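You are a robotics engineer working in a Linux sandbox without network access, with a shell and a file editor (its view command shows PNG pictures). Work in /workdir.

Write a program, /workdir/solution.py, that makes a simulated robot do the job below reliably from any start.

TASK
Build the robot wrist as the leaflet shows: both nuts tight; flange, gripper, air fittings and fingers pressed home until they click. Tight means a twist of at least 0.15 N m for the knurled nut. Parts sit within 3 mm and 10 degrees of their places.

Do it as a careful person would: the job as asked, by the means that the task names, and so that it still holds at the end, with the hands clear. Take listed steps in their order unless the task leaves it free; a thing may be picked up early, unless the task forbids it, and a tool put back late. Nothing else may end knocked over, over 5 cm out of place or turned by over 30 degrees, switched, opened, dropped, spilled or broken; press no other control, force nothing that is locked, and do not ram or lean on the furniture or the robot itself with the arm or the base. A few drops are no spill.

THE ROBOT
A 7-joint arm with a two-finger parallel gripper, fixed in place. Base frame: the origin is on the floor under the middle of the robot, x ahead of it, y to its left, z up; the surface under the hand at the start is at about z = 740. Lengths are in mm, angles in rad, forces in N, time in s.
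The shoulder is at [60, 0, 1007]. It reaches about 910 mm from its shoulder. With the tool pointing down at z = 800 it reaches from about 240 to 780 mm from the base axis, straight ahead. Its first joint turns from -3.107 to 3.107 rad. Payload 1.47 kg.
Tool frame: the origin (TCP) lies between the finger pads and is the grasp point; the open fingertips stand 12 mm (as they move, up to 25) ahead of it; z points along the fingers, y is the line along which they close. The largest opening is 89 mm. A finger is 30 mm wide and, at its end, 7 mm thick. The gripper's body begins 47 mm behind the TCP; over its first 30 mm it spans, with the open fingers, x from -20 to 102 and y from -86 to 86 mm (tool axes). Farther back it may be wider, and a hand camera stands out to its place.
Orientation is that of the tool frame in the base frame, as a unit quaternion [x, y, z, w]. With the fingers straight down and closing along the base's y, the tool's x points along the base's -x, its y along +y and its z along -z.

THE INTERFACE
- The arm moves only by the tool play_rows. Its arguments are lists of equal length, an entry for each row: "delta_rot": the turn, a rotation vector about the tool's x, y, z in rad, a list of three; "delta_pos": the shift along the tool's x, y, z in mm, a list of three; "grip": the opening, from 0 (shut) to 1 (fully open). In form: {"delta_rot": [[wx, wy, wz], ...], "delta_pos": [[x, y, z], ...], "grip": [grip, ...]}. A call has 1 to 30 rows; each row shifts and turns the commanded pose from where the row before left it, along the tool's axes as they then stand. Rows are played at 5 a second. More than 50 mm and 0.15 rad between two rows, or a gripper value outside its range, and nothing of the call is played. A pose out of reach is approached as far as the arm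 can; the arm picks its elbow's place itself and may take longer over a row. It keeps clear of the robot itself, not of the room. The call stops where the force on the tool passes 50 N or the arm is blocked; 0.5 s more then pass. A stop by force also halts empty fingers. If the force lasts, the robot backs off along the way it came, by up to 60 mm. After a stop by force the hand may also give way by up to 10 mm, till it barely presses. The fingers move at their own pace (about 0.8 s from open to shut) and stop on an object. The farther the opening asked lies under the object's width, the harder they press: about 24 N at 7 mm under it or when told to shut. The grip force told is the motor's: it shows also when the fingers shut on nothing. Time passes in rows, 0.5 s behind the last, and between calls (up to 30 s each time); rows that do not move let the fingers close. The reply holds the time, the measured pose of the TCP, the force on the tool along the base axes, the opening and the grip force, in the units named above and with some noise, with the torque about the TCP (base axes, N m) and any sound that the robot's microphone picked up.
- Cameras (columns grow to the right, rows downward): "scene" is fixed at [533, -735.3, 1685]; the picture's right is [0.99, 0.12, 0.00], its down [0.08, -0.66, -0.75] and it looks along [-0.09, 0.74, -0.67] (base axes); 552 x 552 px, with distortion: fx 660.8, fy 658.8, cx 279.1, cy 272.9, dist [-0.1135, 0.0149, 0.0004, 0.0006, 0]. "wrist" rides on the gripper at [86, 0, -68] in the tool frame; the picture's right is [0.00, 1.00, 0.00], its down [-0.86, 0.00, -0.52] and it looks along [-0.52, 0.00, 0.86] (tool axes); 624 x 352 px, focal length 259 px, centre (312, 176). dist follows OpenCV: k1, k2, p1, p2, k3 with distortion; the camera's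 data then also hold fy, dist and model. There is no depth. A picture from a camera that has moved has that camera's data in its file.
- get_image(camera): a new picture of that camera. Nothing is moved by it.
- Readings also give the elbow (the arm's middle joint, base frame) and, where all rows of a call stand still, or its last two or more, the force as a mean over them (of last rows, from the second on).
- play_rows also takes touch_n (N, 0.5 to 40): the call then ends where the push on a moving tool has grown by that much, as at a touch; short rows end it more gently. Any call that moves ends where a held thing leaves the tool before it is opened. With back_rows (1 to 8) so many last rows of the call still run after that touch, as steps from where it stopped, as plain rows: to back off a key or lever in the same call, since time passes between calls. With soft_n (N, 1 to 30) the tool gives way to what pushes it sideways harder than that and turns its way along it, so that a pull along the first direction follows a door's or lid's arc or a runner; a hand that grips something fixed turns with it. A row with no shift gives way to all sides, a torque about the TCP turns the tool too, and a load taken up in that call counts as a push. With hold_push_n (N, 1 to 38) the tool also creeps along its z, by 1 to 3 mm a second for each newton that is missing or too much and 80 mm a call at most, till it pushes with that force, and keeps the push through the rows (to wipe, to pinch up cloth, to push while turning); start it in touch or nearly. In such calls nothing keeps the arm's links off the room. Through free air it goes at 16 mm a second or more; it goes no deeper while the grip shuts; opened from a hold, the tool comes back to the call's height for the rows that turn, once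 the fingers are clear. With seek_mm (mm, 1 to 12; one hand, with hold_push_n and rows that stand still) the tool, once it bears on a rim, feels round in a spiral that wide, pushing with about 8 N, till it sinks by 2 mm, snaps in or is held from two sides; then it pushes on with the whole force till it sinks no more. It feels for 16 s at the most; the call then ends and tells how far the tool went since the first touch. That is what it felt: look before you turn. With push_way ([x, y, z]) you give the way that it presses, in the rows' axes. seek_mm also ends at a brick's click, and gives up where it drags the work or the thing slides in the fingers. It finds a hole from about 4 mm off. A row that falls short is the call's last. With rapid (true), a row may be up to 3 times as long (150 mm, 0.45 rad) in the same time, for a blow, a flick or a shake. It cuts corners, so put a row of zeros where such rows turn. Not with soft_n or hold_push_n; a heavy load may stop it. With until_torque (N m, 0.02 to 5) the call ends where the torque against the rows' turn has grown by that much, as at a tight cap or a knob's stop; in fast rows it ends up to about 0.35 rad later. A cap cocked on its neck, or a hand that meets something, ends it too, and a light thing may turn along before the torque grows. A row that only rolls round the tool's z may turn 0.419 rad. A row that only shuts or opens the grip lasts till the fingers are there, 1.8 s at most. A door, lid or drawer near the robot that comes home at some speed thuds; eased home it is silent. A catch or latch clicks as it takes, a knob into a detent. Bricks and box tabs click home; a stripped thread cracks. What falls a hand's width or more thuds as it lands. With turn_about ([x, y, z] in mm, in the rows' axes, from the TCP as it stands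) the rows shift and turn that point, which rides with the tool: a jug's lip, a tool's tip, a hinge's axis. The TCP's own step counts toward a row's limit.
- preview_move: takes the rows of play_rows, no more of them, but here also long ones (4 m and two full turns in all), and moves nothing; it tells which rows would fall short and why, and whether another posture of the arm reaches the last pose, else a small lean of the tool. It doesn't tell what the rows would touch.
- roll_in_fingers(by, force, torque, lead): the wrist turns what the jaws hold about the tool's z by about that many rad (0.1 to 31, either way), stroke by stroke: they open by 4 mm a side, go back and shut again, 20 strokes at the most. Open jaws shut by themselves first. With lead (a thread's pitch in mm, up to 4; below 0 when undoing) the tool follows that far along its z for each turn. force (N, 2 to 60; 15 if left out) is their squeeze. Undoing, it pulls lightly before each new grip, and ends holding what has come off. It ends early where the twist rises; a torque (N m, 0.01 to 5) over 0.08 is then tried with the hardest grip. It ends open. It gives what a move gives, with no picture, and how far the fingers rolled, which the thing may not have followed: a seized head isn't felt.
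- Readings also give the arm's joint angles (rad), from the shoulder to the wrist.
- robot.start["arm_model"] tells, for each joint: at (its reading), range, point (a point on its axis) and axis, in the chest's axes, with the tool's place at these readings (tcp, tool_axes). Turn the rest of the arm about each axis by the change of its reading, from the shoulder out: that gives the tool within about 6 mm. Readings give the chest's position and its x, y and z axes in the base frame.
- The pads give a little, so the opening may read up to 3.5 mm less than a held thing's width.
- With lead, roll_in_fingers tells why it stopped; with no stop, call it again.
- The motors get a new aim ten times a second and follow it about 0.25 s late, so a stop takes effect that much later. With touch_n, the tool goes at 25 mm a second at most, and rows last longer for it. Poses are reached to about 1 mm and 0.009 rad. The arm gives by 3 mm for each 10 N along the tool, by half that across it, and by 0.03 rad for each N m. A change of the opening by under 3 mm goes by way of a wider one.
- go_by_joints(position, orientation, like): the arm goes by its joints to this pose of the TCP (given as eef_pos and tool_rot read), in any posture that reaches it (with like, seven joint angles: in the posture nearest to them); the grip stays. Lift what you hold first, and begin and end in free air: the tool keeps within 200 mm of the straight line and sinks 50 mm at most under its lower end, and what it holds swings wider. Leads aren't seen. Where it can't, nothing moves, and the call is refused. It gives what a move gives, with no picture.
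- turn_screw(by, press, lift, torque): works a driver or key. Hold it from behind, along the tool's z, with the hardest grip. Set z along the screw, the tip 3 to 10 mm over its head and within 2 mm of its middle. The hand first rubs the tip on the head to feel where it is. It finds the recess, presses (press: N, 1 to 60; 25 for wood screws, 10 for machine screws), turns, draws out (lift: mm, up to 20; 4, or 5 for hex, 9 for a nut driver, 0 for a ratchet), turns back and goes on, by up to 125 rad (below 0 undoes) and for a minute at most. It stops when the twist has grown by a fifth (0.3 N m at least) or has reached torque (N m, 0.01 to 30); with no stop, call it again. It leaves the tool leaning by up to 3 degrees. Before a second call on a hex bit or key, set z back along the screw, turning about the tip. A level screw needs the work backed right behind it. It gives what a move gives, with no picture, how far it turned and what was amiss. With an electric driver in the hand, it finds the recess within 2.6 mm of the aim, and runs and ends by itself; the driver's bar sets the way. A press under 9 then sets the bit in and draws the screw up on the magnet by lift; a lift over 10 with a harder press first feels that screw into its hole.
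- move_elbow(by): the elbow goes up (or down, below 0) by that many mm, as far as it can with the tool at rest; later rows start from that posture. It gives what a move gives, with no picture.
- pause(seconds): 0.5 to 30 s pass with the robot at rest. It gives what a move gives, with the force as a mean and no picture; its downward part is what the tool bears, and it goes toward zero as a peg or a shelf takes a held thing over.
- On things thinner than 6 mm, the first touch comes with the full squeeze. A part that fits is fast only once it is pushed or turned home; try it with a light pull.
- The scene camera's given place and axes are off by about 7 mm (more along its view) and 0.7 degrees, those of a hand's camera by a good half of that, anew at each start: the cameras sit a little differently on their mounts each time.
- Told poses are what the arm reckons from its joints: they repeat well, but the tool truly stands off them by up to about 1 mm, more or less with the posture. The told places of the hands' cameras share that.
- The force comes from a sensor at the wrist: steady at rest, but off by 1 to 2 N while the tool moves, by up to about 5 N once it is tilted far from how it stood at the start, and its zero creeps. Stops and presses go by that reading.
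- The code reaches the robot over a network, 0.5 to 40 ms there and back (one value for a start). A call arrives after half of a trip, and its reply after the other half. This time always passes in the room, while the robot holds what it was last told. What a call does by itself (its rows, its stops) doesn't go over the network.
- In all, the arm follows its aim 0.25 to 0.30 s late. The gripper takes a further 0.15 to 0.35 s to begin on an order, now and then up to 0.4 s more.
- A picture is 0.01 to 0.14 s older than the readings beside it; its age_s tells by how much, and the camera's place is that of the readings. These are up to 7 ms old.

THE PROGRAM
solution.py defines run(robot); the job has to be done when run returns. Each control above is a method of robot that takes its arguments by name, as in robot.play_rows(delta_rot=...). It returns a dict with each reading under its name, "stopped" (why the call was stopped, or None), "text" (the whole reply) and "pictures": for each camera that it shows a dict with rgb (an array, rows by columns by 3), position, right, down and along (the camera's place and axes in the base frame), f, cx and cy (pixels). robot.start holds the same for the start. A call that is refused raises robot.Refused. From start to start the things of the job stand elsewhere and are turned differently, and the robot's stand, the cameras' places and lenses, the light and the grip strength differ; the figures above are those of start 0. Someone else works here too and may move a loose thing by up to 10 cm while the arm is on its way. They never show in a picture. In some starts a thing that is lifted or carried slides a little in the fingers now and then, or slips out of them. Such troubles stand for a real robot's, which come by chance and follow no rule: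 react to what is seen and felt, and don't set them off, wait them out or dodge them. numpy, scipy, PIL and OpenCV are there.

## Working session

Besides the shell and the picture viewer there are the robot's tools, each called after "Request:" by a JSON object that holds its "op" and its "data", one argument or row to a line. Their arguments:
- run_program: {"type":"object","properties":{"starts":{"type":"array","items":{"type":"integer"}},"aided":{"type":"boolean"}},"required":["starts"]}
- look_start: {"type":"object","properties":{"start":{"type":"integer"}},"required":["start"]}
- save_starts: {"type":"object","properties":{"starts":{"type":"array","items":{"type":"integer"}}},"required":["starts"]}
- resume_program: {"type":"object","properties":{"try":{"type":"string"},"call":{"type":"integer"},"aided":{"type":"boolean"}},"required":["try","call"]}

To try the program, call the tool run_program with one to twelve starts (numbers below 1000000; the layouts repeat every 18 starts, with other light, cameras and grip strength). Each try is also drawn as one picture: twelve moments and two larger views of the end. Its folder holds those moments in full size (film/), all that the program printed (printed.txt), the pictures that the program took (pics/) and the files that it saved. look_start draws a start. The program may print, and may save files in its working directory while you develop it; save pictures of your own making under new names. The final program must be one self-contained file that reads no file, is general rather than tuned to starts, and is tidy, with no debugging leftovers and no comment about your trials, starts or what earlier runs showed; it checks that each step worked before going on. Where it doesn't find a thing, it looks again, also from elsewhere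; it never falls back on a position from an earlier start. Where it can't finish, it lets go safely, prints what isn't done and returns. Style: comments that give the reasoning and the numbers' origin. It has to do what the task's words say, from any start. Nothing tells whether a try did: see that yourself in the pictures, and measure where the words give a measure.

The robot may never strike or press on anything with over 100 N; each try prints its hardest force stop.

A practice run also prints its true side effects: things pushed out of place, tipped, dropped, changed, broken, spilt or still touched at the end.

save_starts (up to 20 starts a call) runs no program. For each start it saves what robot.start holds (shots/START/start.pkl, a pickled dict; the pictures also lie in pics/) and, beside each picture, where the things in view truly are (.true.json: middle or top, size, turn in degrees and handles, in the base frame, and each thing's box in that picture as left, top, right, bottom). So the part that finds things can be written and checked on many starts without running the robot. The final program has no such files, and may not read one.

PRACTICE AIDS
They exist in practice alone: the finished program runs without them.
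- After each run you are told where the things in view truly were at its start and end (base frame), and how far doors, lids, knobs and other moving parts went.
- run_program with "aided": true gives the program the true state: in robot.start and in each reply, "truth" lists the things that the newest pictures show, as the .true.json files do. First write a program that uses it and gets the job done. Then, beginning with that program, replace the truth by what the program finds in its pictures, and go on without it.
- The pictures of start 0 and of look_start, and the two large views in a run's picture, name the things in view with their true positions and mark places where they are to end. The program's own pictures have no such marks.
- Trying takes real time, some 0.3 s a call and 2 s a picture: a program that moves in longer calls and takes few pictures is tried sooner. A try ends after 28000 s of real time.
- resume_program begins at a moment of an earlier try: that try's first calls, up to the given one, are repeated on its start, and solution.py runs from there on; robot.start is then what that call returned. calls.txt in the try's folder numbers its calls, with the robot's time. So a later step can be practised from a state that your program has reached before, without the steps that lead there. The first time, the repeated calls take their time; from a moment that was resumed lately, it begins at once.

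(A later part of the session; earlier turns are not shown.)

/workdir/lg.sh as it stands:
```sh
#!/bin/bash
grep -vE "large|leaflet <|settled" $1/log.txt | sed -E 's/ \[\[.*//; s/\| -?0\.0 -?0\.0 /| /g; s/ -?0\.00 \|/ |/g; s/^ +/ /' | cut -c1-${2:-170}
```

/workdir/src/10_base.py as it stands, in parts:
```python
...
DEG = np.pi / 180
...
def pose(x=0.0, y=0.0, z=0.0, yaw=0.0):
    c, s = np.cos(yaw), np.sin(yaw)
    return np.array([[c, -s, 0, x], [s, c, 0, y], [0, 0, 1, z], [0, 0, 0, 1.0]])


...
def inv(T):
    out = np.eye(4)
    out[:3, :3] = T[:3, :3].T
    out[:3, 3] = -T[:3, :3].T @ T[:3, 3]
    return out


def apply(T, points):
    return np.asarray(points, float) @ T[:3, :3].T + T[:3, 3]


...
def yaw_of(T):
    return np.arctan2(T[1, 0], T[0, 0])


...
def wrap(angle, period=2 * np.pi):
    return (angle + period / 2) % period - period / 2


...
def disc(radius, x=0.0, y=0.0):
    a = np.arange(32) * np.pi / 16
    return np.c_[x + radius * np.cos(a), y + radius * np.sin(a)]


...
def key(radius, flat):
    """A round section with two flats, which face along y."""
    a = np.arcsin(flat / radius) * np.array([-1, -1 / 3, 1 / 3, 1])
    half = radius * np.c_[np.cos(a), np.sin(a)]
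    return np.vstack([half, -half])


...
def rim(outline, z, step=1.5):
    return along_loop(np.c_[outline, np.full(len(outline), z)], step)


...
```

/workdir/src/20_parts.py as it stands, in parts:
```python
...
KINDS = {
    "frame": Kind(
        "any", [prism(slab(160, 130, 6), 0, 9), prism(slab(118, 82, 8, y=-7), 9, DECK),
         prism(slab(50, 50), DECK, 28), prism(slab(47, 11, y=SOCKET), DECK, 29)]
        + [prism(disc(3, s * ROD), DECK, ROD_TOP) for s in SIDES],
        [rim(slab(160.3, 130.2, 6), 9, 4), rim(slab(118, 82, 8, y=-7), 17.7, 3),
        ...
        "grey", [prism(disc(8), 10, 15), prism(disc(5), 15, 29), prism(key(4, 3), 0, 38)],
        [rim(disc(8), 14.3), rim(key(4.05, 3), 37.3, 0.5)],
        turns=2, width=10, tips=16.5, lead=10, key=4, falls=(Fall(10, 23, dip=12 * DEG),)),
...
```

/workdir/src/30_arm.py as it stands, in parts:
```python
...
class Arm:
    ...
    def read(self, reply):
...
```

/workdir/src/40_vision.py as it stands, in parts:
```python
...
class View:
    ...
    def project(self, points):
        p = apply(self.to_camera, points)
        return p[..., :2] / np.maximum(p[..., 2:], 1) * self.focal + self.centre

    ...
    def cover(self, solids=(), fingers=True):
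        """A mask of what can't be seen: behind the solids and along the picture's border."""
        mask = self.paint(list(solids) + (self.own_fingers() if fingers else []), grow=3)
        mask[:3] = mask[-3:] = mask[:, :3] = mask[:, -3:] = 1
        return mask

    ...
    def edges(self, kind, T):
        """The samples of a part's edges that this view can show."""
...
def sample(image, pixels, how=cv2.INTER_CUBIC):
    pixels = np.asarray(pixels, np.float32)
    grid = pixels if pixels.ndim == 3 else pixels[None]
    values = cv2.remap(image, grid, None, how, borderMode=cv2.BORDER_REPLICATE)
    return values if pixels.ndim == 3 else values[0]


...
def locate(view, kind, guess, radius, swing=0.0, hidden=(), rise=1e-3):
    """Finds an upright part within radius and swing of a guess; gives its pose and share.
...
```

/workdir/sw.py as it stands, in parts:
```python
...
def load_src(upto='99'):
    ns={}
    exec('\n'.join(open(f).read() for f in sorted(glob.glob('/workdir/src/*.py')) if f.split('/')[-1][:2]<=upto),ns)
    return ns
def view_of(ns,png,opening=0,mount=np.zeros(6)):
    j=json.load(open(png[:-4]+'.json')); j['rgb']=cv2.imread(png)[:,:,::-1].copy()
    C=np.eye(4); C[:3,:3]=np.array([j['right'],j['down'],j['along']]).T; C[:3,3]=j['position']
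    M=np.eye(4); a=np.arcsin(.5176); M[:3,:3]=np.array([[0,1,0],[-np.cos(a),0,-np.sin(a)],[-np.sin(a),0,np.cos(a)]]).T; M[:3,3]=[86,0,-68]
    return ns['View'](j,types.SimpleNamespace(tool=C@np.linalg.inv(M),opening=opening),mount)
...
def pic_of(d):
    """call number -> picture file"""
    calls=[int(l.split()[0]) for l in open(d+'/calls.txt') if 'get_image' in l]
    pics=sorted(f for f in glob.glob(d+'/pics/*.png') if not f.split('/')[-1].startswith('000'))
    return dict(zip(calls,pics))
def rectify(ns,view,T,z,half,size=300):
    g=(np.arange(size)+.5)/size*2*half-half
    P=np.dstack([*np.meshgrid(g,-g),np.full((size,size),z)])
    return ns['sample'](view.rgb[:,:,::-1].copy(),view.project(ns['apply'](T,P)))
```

```bash
cd /workdir && ./lg.sh runs/024_start25 | grep -A34 "^STEP 0" | tail -20; ./lg.sh runs/024_start29 | grep -A30 "^STEP 11"; for n in 20 22 23 25 28 29 30 31; do echo "== $n"; grep -A200 "^STEP 5" runs/024_start$n/log.txt | grep -B200 "^STEP 7" | grep -E "seen|touch|fitted|truth|now" | sed -E 's/\| -?0\.0 -?0\.0 /| /g; s/^ +/ /; s/> *\[.*/>/; s/ -?0\.00 \|/ |/' | cut -c1-60 | tr '\n' ';'; echo; done
```

```text
 push 8 {'seek_mm': 2.5} [ 1.07 -2.17  4.76] {'the tool went since the first touch': [0.4, 0.8, 0.3]}
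 now [0.14 0.16 7.21]
TROUBLE stepper motor the arm stopped on its way: it fell short <530.90 467.00 821.70 | -160.1 81.1 0.5> 137.90
 route 21 [154 171 138 107 107  86  86]
 touch [ 0.22 -0.48  7.2 ] [-0.1 -0.5 -2.5]
STOCK missing [] strays [] moved [('stepper motor', 0, array([436., 377.]))] least 0.61 cpu 39
 route 6 [89 84]
 route 8 [89 71 86]
 examined stepper motor stance 0 <437.25 371.81 740.00 | -44.6> moved 5.53 ['28031/0.64', '26810/0.58', '26828/0.58', '26553/0.57']
 true stepper motor [-5.26  0.7  26.  ] yaw 45.00 tilt 0
 route 4 [89 89]
 route 6 [89 91]
 seen <-1.57 0.91 | -0.4> 0.81
 plug [0.23 0.04 0.28  nan]
 seen <-0.28 -0.25 | 0.2> 0.78
 grip: lean 0.00 -0.00 roll -0.41 gape 16.00 room 26.89
 route 4 [89 81]
 gripped 41.60 27.90 [0.22 0.24 0.23] <0.12 0.38 -0.28 | 0.1>
 landing 6.37 99.93
 route 22 [ 62  86  86 100 136 172 172 172]
STEP 11 knurled nut call 281 t 553.70
 seen <-1.04 -0.70 | 0.0> 0.98
 grip: lean 0.00 -0.00 roll 45.00 gape 16.00 room 18.44
 route 5 [51 57]
 gripped 21.60 28.10 [-0.3  -0.59  1.04] <-0.37 0.04 0.13 | -0.2 0.2 -0.1>
 landing 4.43 1.40
 route 15 [ 47  62  68 112 160]
 frame <-0.71 0.00 | 0.6> 0.98
 touch [ 0.19 -0.   11.1 ] [-1.  -0.9  0.7]
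 push 8 {'seek_mm': 2.5} [-1.72 -0.95  7.54] {'stopped': 'stopped in row 5: it sank and bears again, or is held from two sides; ', 'the tool went since the first touch': 
 now [-2.53 -1.27  2.41]
 touch [-0.04 -0.07  2.4 ] [-3.5 -3.3  2.6]
 push 8 {'seek_mm': 2.5} [-2.62 -1.85  8.06] {'stopped': 'stopped in row 5: it sank and bears again, or is held from two sides; ', 'the tool went since the first touch': 
 now [-2.8  -1.78  2.03]
 touch [ 0.89  0.57 12.2 ] [-0.3 -0.8  1.2]
 push 8 {'seek_mm': 2.5} [ 0.1  -0.19  6.79] {'stopped': 'stopped in row 5: it sank and bears again, or is held from two sides; ', 'the tool went since the first touch': 
 now [4.03 3.06 6.2 ]
TROUBLE knurled nut it stops 6 mm over its seat <440.20 189.00 875.30 | -175.1 -39.7 -0.7> 597.70
 route 8 [160 141  81]
 touch [ 0.44 -0.37  7.8 ] [-0.3 -0.6  1.3]
STOCK missing [] strays [] moved [('knurled nut', 0, array([374., 292.]))] least 0.78 cpu 48
 seen <-0.85 0.22 | -0.0> 0.95
 grip: lean 0.00 -0.00 roll 0.00 gape 16.00 room 50.00
 route 5 [54 57]
 gripped 21.60 27.80 [-0.36 -0.61  1.07] <-0.20 0.50 -0.07 | -0.0 -0.1 -0.0>
 landing 4.43 4.03
 route 21 [ 47  57  64  47  47  91 141]
 frame <-0.61 -0.26 | 0.4> 1.00
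 touch [-0.22  0.32  9.1 ] [-0.8 -0.7  0.9]
 push 8 {'seek_mm': 2.5} [-2.13 -0.94  5.87] {'stopped': 'stopped in row 5: it sank and bears again, or is held from two sides; ', 'the tool went since the first touch': 
 now [-1.17 -0.47 -0.1 ]
== 20
 seen <-0.19 0.07 | -25.9> 0.83; touch [-0.04  0.76 10.2 ] [ 0.7 -0.5 -0.1]; push 8 {'seek_mm': 2.5} [-1.04 -1.    4.68] {'stopped': 'st; now [0.35 0.54 1.3 ]; fitted <-0.25 -0.29 | 1.3> 0.89 latched 0; truth [[-0.3, -0.4, 72.0, -177, 0]]; seen <-1.67 0.74 | -27.0> 0.76; seen <-1.42 0.39 | -2.7> 0.65; seen <-1.00 -0.35 | 81.3> 0.79; seen <0.95 -0.06 | 13.5> 0.56; touch [ 0.42 -0.16  9.5 ] [ 0.1 -0.2  1.1]; push 8 {'seek_mm': 2.5} [-0.42 -0.59  7.34] {'stopped': 'st; now [0.33 0.36 0.2 ]; fitted <-0.46 0.43 | 18.1> 0.70 latched 0; truth [[-1.2, 0.1, 92.0, -8, 0]];
== 22
 seen <1.02 -0.14 | 14.6> 0.99; touch [0.19 0.64 0.8 ] [0.2 0.4 0.6]; fitted <-0.66 0.45 | -0.7> 0.78 latched 0; truth [[-0.4, 0.7, 72.0, -179, 0]]; seen <3.41 0.80 | 7.1> 0.70; touch [ 0.44 -0.63  0.1 ] [-0.4  0.5  1.1]; fitted <1.45 -1.27 | -3.7> 0.68 latched 0; truth [[0.3, 0.2, 92.0, 180, 0]];
== 23
 seen <-1.79 -0.73 | 36.9> 0.76; seen <0.08 -0.36 | 2.0> 1.00; touch [0.36 0.07 9.9 ] [-0.2  0.1  0. ]; push 8 {'seek_mm': 2.5} [0.62 0.48 6.76] {'the tool went si; now [-0.26 -1.39  1.1 ]; fitted <-0.64 -0.63 | -1.3> 0.72 latched 0; truth [[-0.9, -1.0, 72.0, -179, 0]]; seen <-0.13 0.03 | -24.3> 0.88; touch [-0.11 -0.13  9.4 ] [ 0.   0.  -0.5]; push 8 {'seek_mm': 2.5} [-1.36 -0.58  4.05] {'stopped': 'st; now [-0.04  0.35 -0.  ]; fitted <0.29 0.39 | 15.3> 0.88 latched 0; truth [[0.1, 0.0, 92.0, -178, 0]];
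== 25
 seen <-0.29 0.03 | 29.1> 0.95; touch [ 0.79 -0.17  1.  ] [-0.1 -0.1  1. ]; fitted <0.05 0.49 | 2.1> 0.87 latched 0; truth [[-0.3, 0.7, 72.0, -180, 0]]; seen <-0.99 0.25 | 49.7> 0.80; touch [-0.04  0.07  0.6 ] [-0.2  0.2  1.1]; fitted <0.06 -0.39 | -0.1> 0.82 latched 0; truth [[-0.6, -0.1, 92.0, -180, 0]];
== 28
 seen <-0.30 -0.26 | -64.9> 1.00; seen <-0.18 0.35 | -0.9> 0.95; touch [-0.43  0.22  9.5 ] [-0.4 -0.3 -1. ]; push 8 {'seek_mm': 2.5} [ 0.81 -0.96  6.38] {'the tool went; now [-1.21 -0.32  0.83]; fitted <-1.06 0.29 | 0.3> 0.95 latched 0; truth [[-1.2, 0.9, 72.0, 0, 0]]; seen <-2.22 1.14 | 1.4> 0.66; seen <-0.05 -0.91 | 83.2> 0.55; seen <-0.13 0.70 | 1.8> 0.61; touch [0.21 0.29 9.6 ] [-0.1 -0.4  0.5]; push 8 {'seek_mm': 2.5} [-0.63 -0.69  6.44] {'stopped': 'st; now [ 1.27 -0.59 -0.19]; fitted <-0.63 0.07 | -6.2> 0.74 latched 0; truth [[-0.8, 0.1, 92.0, 174, 0]];
== 29
 seen <-1.07 0.14 | 4.2> 1.00; touch [ 0.24 -0.17 10.5 ] [-0.8 -0.9  0.7]; push 8 {'seek_mm': 2.5} [-2.09 -1.25  6.02] {'stopped': 'st; now [-0.8 -0.2  1.5]; fitted <0.78 0.48 | -2.3> 0.77 latched 0; truth [[0.4, 0.7, 72.0, 0, 0]]; seen <0.45 0.85 | 29.1> 0.88; touch [-0.56 -0.33  8.7 ] [-0.9 -0.7  0.8]; push 8 {'seek_mm': 2.5} [-1.01 -1.1   8.42] {'the tool went; now [ 1.22  1.73 -0.6 ]; fitted <0.29 -0.48 | 4.9> 0.72 latched 0; truth [[-0.2, -0.3, 92.0, 2, 0]];
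== 30
 seen <0.07 0.00 | 70.0> 0.86; seen <0.02 -0.28 | -2.7> 0.93; touch [-0.04 -0.04  1.1 ] [0.  0.  0.2]; fitted <0.69 -0.27 | -0.6> 0.68 latched 0; truth [[0.0, 0.1, 72.0, -177, 0]]; seen <-0.77 -0.79 | 37.4> 0.76; touch [-0.02  0.03  9.7 ] [-0.5  0.3  0.4]; push 8 {'seek_mm': 2.5} [-0.36 -0.85  7.49] {'the tool went; now [0.4  2.85 8.6 ]; touch [0.49 0.26 8.2 ] [-0.4  0.5  0.4]; push 8 {'seek_mm': 2.5} [-0.53 -0.42  7.57] {'the tool went; now [0.87 1.09 8.1 ]; touch [0.6  0.32 8.2 ] [-0.2  0.2  0.6]; push 8 {'seek_mm': 2.5} [-0.86 -1.06  7.67] {'the tool went; now [2.92 0.3  8.4 ]; touch [ 0.11 -0.33 -1.3 ] [-0.4  0.2  2. ]; seen <-0.49 0.07 | 1.6> 0.66; touch [ 0.29 -0.12  8.8 ] [-0.2  0.   0.1]; push 8 {'seek_mm': 2.5} [-0.84 -0.95  4.31] {'stopped': 'st; now [-0.01 -0.32 -0.1 ]; fitted <0.63 0.61 | 11.3> 0.79 latched 0; truth [[0.9, -0.0, 92.0, -171, 0]];
== 31
 seen <-0.97 0.83 | -75.3> 0.86; seen <0.05 -0.10 | 1.3> 0.84; touch [ 0.34 -0.02  0.9 ] [-0.3  0.2  0.9]; fitted <-0.14 0.16 | -3.3> 0.75 latched 0; truth [[0.4, 0.6, 72.0, -180, 0]]; seen <0.09 1.91 | -9.7> 0.66; seen <-0.06 0.10 | -11.1> 0.69; touch [0.16 0.16 0.3 ] [-0.1 -0.2  0.9]; fitted <0.10 0.08 | -1.9> 0.75 latched 0; truth [[-0.4, 0.3, 92.0, -179, 0]];
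```

```bash
cd /workdir && ls runs/024_start20/pics | head -8; cat > tmp/sh.py <<'E'
import pickle,glob,cv2,numpy as np,sw,json,re,os
ns=sw.load_src(); P_=ns['pose']
TRUE={20:(108,424,151),22:(84,753,151),23:(409,612,120),25:(259,513,-132),28:(226,487,-43),29:(260,441,173),30:(84,480,81),31:(179,317,-157)}
data=[]
for n,(x,y,a) in TRUE.items():
    d=f'runs/024_start{n}'; P=sw.pic_of(d); S=pickle.load(open(d+'/state07.pkl','rb')); st=S['job']
    T=P_(x,y,740,np.radians(a))
    for c,f in P.items():
        if 'wrist' not in f or c>S['n']: continue
        w=sw.view_of(ns,f,opening=89,mount=st['mount'][1]); p=ns['apply'](T,[0,0,38]); uv=w.project(p); dist=np.linalg.norm(w.camera[:3,3]-p)
        if dist<175 and 20<uv[0]<600 and 15<uv[1]<300 and not w.cover()[int(uv[1]),int(uv[0])]: data.append((n,c,f,st['mount'][1],T,dist))
pickle.dump(data,open('tmp/shaft.pkl','wb'))
ims=[]
for n,c,f,m,T,dist in data[:40]:
    w=sw.view_of(ns,f,89,m); im=sw.rectify(ns,w,T,38,13,180); im=(255*(im/255.)**.8).astype(np.uint8)
    e=ns['apply'](ns['inv'](T),w.camera[:3,3])-[0,0,38]
    cv2.putText(im,'%d/%d d%.0f a%.0f'%(n,c,dist,np.degrees(np.arccos(e[2]/dist))),(2,12),0,.45,(0,255,255)); ims.append(im)
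ims+=[ims[0]*0]*(-len(ims)%10)
cv2.imwrite('tmp/a.png',np.vstack([np.hstack(ims[i:i+10]) for i in range(0,len(ims),10)])); print(len(data))
E
PYTHONPATH=. python3 tmp/sh.py; sed -n 62,72p runs/024_start25/calls.txt | cut -c1-260
```

```text
000_scene.json
000_scene.png
000_wrist.json
000_wrist.png
001_scene.json
001_scene.png
006_wrist.json
006_wrist.png
62 98.7 s play_rows
63 98.7 s get_image
64 101.1 s play_rows
65 104.8 s play_rows
66 106.7 s play_rows
67 111.6 s play_rows
68 111.6 s get_image
69 114.5 s play_rows
70 118.1 s play_rows
71 135.3 s play_rows
72 137.0 s play_rowsTraceback (most recent call last):
  File "/workdir/tmp/sh.py", line 1, in <module>
    import pickle,glob,cv2,numpy as np,sw,json,re,os
ModuleNotFoundError: No module named 'cv2'
```

View /workdir/tmp/a.png

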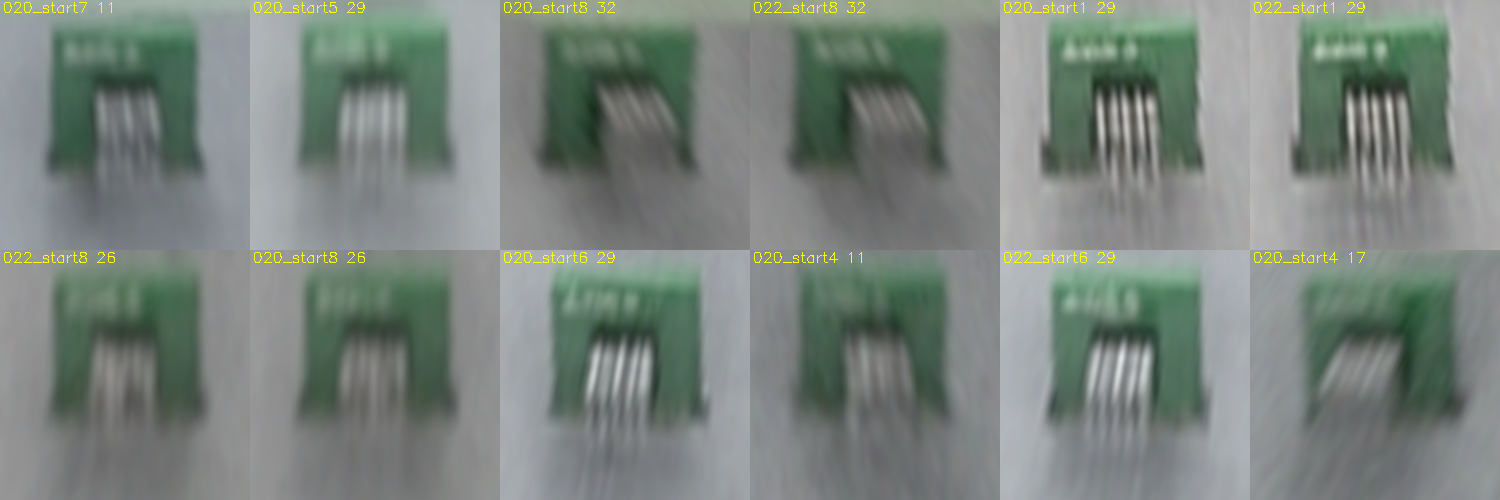

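```bash
cd /workdir && PYTHONPATH=.:$PYTHONPATH python3 tmp/sh.py
```

```text
24
```

View /workdir/tmp/a.png

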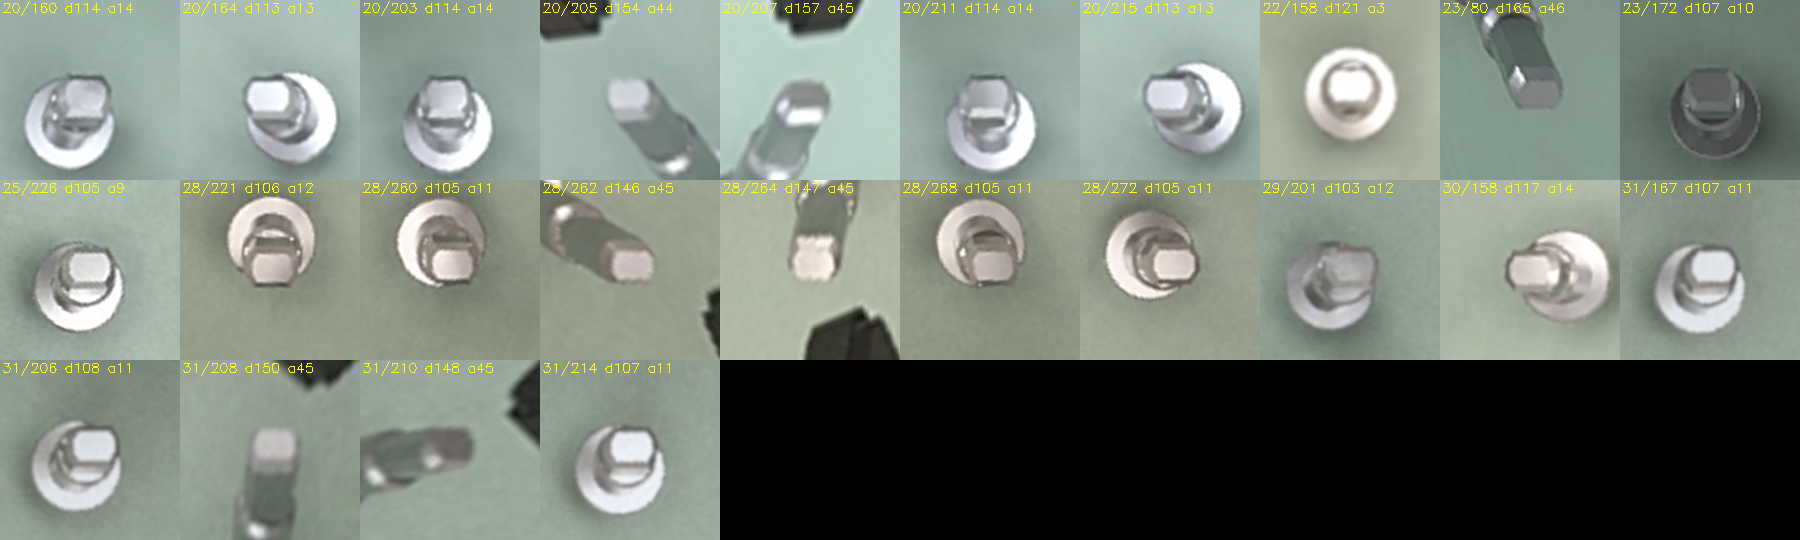

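```bash
cd /workdir && cat > tmp/sh2.py <<'E'
import pickle,glob,cv2,numpy as np,sw,copy
ns=sw.load_src(); globals().update({k:v for k,v in ns.items() if not k.startswith('__')})
data=[d for d in pickle.load(open('tmp/shaft.pkl','rb')) if d[5]<130]
K=KINDS['output shaft']
def kind(rims):
    k=copy.copy(K); k.rims=np.vstack(rims); return k
V={'old':K,'inner':kind([rim(disc(8),14.3),rim(key(3.4,2.4),38,.5)]),'both':kind([rim(disc(8),14.3),rim(key(3.4,2.4),38,.5),rim(key(4.05,3),37.3,.5)]),
 'c7.6':kind([rim(disc(7.6),15),rim(key(3.5,2.5),38,.5)])}
def flats(view,T,z,half,reach):
    yaws=np.arange(-90,90,1.5)*DEG; sc=[]
    x,y=np.meshgrid(np.linspace(-half,half,11),np.arange(-reach,reach+.01,.2))
    for a in yaws:
        p=sample(view.tones,view.project(apply(T@pose(yaw=a),np.dstack([x,y,0*x+z])))).mean(1)
        sc.append((np.diff(p,axis=0)**2).sum())
    sc=np.array(sc); return yaws[sc.argmax()],sc.max()/np.sort(sc[np.abs(wrap(yaws-yaws[sc.argmax()],np.pi))>25*DEG])[-1]
rng=np.random.default_rng(0)
for n,c,f,m,T,dist in data:
    w=sw.view_of(ns,f,89,m); out='%d/%d '%(n,c)
    for name,k in V.items():
        r=[]
        for t in range(3):
            F,s=locate(w,k,T@pose(*rng.normal(0,1.5,2),0,rng.uniform(-1.5,1.5)),9,np.pi/2); r.append('%4.0f'%(wrap(yaw_of(inv(T)@F),np.pi)/DEG))
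        out+=' | %s %s s%.2f'%(name,''.join(r),s)
        if name=='old': F0=F
    for half,reach in((2.4,4.5),(3,5.5)):
        a,q=flats(w,F0,37.6,half,reach); out+=' || %4.0f q%.1f'%(wrap(yaw_of(inv(T)@F0)+a,np.pi)/DEG,q)
    print(out)
E
PYTHONPATH=.:$PYTHONPATH python3 tmp/sh2.py
```

```text
20/160  | old    2   2   2 s0.76 | inner   -5  -4  -4 s0.56 | both    2   3   2 s0.68 | c7.6    2   2   1 s0.89 ||   -2 q2.5 ||   -1 q2.7
20/164  | old   -0  -0  10 s0.62 | inner   -9   6  -0 s0.71 | both    0  -1   1 s0.55 | c7.6   -9   1  -4 s0.71 ||   -2 q1.5 ||   -5 q1.3
20/203  | old    2   1   2 s0.66 | inner   17   2   2 s0.58 | both    1   0   1 s0.59 | c7.6    2   3  -2 s0.69 ||   -1 q2.6 ||   -3 q2.3
20/211  | old   -0  -2  -1 s0.69 | inner    9   2   5 s0.57 | both    0  -1  -1 s0.54 | c7.6    0   0  -1 s0.67 ||   -1 q4.0 ||   -2 q2.4
20/215  | old  -77  -3  11 s0.56 | inner    2   1  -0 s0.67 | both    5   1   2 s0.62 | c7.6    2  -0   1 s0.73 ||    5 q1.6 ||    2 q1.9
22/158  | old  -12  -4 -15 s0.74 | inner    2   2   5 s0.92 | both    0   1   0 s0.73 | c7.6    2 -51  22 s0.84 ||   -1 q1.4 ||   -4 q1.4
23/172  | old   -0  -1  -0 s0.88 | inner  -74 -75 -74 s0.72 | both   -0   1   2 s0.68 | c7.6    2 -83 -85 s0.73 ||    1 q1.3 ||    1 q1.1
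25/226  | old    2   2   1 s0.80 | inner   12  -2  15 s0.72 | both    2   0  -1 s0.62 | c7.6    1   1   1 s0.83 ||    1 q1.2 ||    3 q1.2
28/221  | old   81  81  81 s0.68 | inner    0 -11 -12 s0.68 | both   -5   1 -18 s0.67 | c7.6    2 -13   1 s0.70 ||   -1 q3.5 ||   -3 q2.9
28/260  | old    0  12   1 s0.55 | inner   15  14  14 s0.65 | both    0   0   3 s0.58 | c7.6   -3  -7   1 s0.73 ||  -29 q1.1 ||    7 q1.1
28/268  | old   14  83  13 s0.55 | inner    6 -12 -14 s0.67 | both   11   7   4 s0.51 | c7.6   -4  -7 -14 s0.70 ||    1 q2.8 ||    3 q2.0
28/272  | old  -60 -61  -3 s0.53 | inner  -10 -10  -7 s0.68 | both   -1   5   6 s0.55 | c7.6   -5  -5  -4 s0.71 ||   -1 q1.8 ||    2 q1.5
29/201  | old    0  -0   0 s0.88 | inner    2  15   2 s0.71 | both    2   5   2 s0.67 | c7.6   -1   2   1 s0.86 ||   -4 q2.0 ||   -6 q1.5
30/158  | old   15  15  16 s0.65 | inner  -14 -14  -1 s0.49 | both   13  12  12 s0.57 | c7.6  -14   6   7 s0.77 ||    2 q1.2 ||   -1 q1.2
31/167  | old   -0   3  -1 s0.68 | inner   -6  -6  -5 s0.86 | both   -6  -4  -6 s0.77 | c7.6   12  17  22 s0.70 ||    0 q1.5 ||    0 q1.3
31/206  | old   -8 -11 -12 s0.61 | inner   -4  -6  -4 s0.85 | both   -2  -3  -3 s0.71 | c7.6    9   9  19 s0.74 ||   -0 q1.9 ||    1 q1.7
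31/214  | old    0  -1  -0 s0.70 | inner    1  -5  -1 s0.86 | both   -2  -1  -3 s0.76 | c7.6   13  16  25 s0.70 ||   -0 q1.6 ||   -2 q1.4
```

```bash
cd /workdir && python3 - <<'E'
def sub(f,a,b,n=1):
    s=open(f).read(); assert s.count(a)>=1,(f,a); open(f,'w').write(s.replace(a,b,n))
sub('src/20_parts.py',"[rim(disc(8), 14.3), rim(key(4.05, 3), 37.3, 0.5)],","[rim(disc(7.8), 14.7, 1), rim(key(4.05, 3), 37.3, 0.8), rim(key(3.5, 2.5), 38, 0.8)],")
s=open('src/40_vision.py').read().rstrip()+'''


def face_flats(views, shaft):
    """The shaft's pose, turned till its model's flats lie along the real ones.

    The key is only 20 pixels wide and full of highlights, but each flat shows as several
    straight, parallel edges. Summed along the right direction, they stand out most.
    """
    x, y = np.meshgrid(np.linspace(-2.7, 2.7, 11), np.arange(-5, 5.1, 0.2))
    patch = np.dstack([x, y, np.full_like(x, 37.6)])
    poses, votes = [shaft @ pose(yaw=a * DEG) for a in range(-90, 90, 2)], 0
    for view in views:
        profiles = np.array([sample(view.tones, view.project(apply(T, patch))).mean(1) for T in poses])
        steps = (np.diff(profiles, axis=1) ** 2).sum((1, 2))
        votes += steps / steps.mean()
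    # The outline's fit is seldom wrong by more than 20 degrees.
    return poses[np.argmax(votes * (1 + 0.5 * (np.abs(np.arange(-90, 90, 2)) <= 20)))]


'''
open('src/40_vision.py','w').write(s)
E
cat > tmp/sh3.py <<'E'
import pickle,glob,cv2,numpy as np,sw,copy
ns=sw.load_src(); globals().update({k:v for k,v in ns.items() if not k.startswith('__')})
data=[d for d in pickle.load(open('tmp/shaft.pkl','rb')) if d[5]<130]
K=KINDS['output shaft']; rng=np.random.default_rng(0)
for n,c,f,m,T,dist in data:
    w=sw.view_of(ns,f,89,m); out='%d/%d '%(n,c)
    for t in range(5):
        F,s=locate(w,K,T@pose(*rng.normal(0,1.5,2),0,rng.uniform(-1.5,1.5)),9,np.pi/2); G=face_flats([w],F)
        out+=' | %4.0f %4.0f s%.2f'%(wrap(yaw_of(inv(T)@F),np.pi)/DEG,wrap(yaw_of(inv(T)@G),np.pi)/DEG,s)
    print(out,(inv(T)@F)[:2,3].round(1))
E
PYTHONPATH=.:$PYTHONPATH python3 tmp/sh3.py
```

```text
20/160  |   15   -3 s0.77 |    5   -3 s0.73 |   26    6 s0.73 |   24    4 s0.76 |    2   -2 s0.72 [-0.5 -0.8]
20/164  |    2    2 s0.66 |    3    1 s0.68 |    2    2 s0.66 |   17    1 s0.66 |    2    2 s0.65 [ 0.1 -1.2]
20/203  |    2   -2 s0.67 |    4   -2 s0.66 |   12   -2 s0.66 |    7   -1 s0.67 |    9   -1 s0.67 [-0.4 -0.9]
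20/211  |    1   -1 s0.70 |    3   -1 s0.71 |    3   -1 s0.75 |    3   -1 s0.74 |    2    0 s0.71 [-0.3 -0.8]
20/215  |   -2    2 s0.63 |   -2    2 s0.62 |    2    4 s0.62 |   -3    3 s0.62 |    2    4 s0.61 [-0.3 -0.9]
22/158  |   -7   -3 s0.76 |   -5   -1 s0.77 |   -3   -3 s0.77 |  -12   -2 s0.80 |   -9   -3 s0.76 [0.2 0.7]
23/172  |    6    0 s0.77 |    7    1 s0.74 |    9    1 s0.76 |    7    1 s0.74 |    8   -0 s0.76 [0.3 0.4]
25/226  |   10    0 s0.71 |    2    2 s0.64 |    4    2 s0.68 |   11    1 s0.74 |    2    2 s0.67 [-0. -0.]
28/221  |   89   -1 s0.77 |   -1   -1 s0.72 |   -1   -1 s0.72 |   14    0 s0.73 |    1   -1 s0.72 [0.2 0.3]
28/260  |   11   -3 s0.66 |   10   -4 s0.71 |   19   -1 s0.72 |   29    9 s0.71 |   10   -2 s0.70 [0.2 0.8]
28/268  |    8    2 s0.67 |   21    1 s0.66 |    8    2 s0.64 |    7    1 s0.61 |    8    2 s0.63 [0.3 0.8]
28/272  |   24    4 s0.72 |   24    4 s0.73 |   18    0 s0.66 |   25    5 s0.68 |   25    5 s0.72 [0.6 0.8]
29/201  |    3   -3 s0.75 |    4   -4 s0.76 |    1   -3 s0.73 |    1   -5 s0.73 |    3   -3 s0.76 [0.4 0.4]
30/158  |   17    1 s0.64 |   18    2 s0.66 |   18    2 s0.65 |   17    1 s0.66 |   18    0 s0.68 [ 0.3 -0. ]
31/167  |   -6    2 s0.72 |   -0    2 s0.71 |   12    2 s0.72 |    5    1 s0.70 |    0    2 s0.70 [0.4 0.4]
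31/206  |   -3    1 s0.69 |   -2   -0 s0.67 |   -2    0 s0.68 |   -5    1 s0.67 |   -2    0 s0.68 [0.6 0.5]
31/214  |    1   -1 s0.68 |    2   -0 s0.69 |    2   -0 s0.70 |    3    1 s0.70 |    5   -1 s0.68 [0.3 0.3]
```

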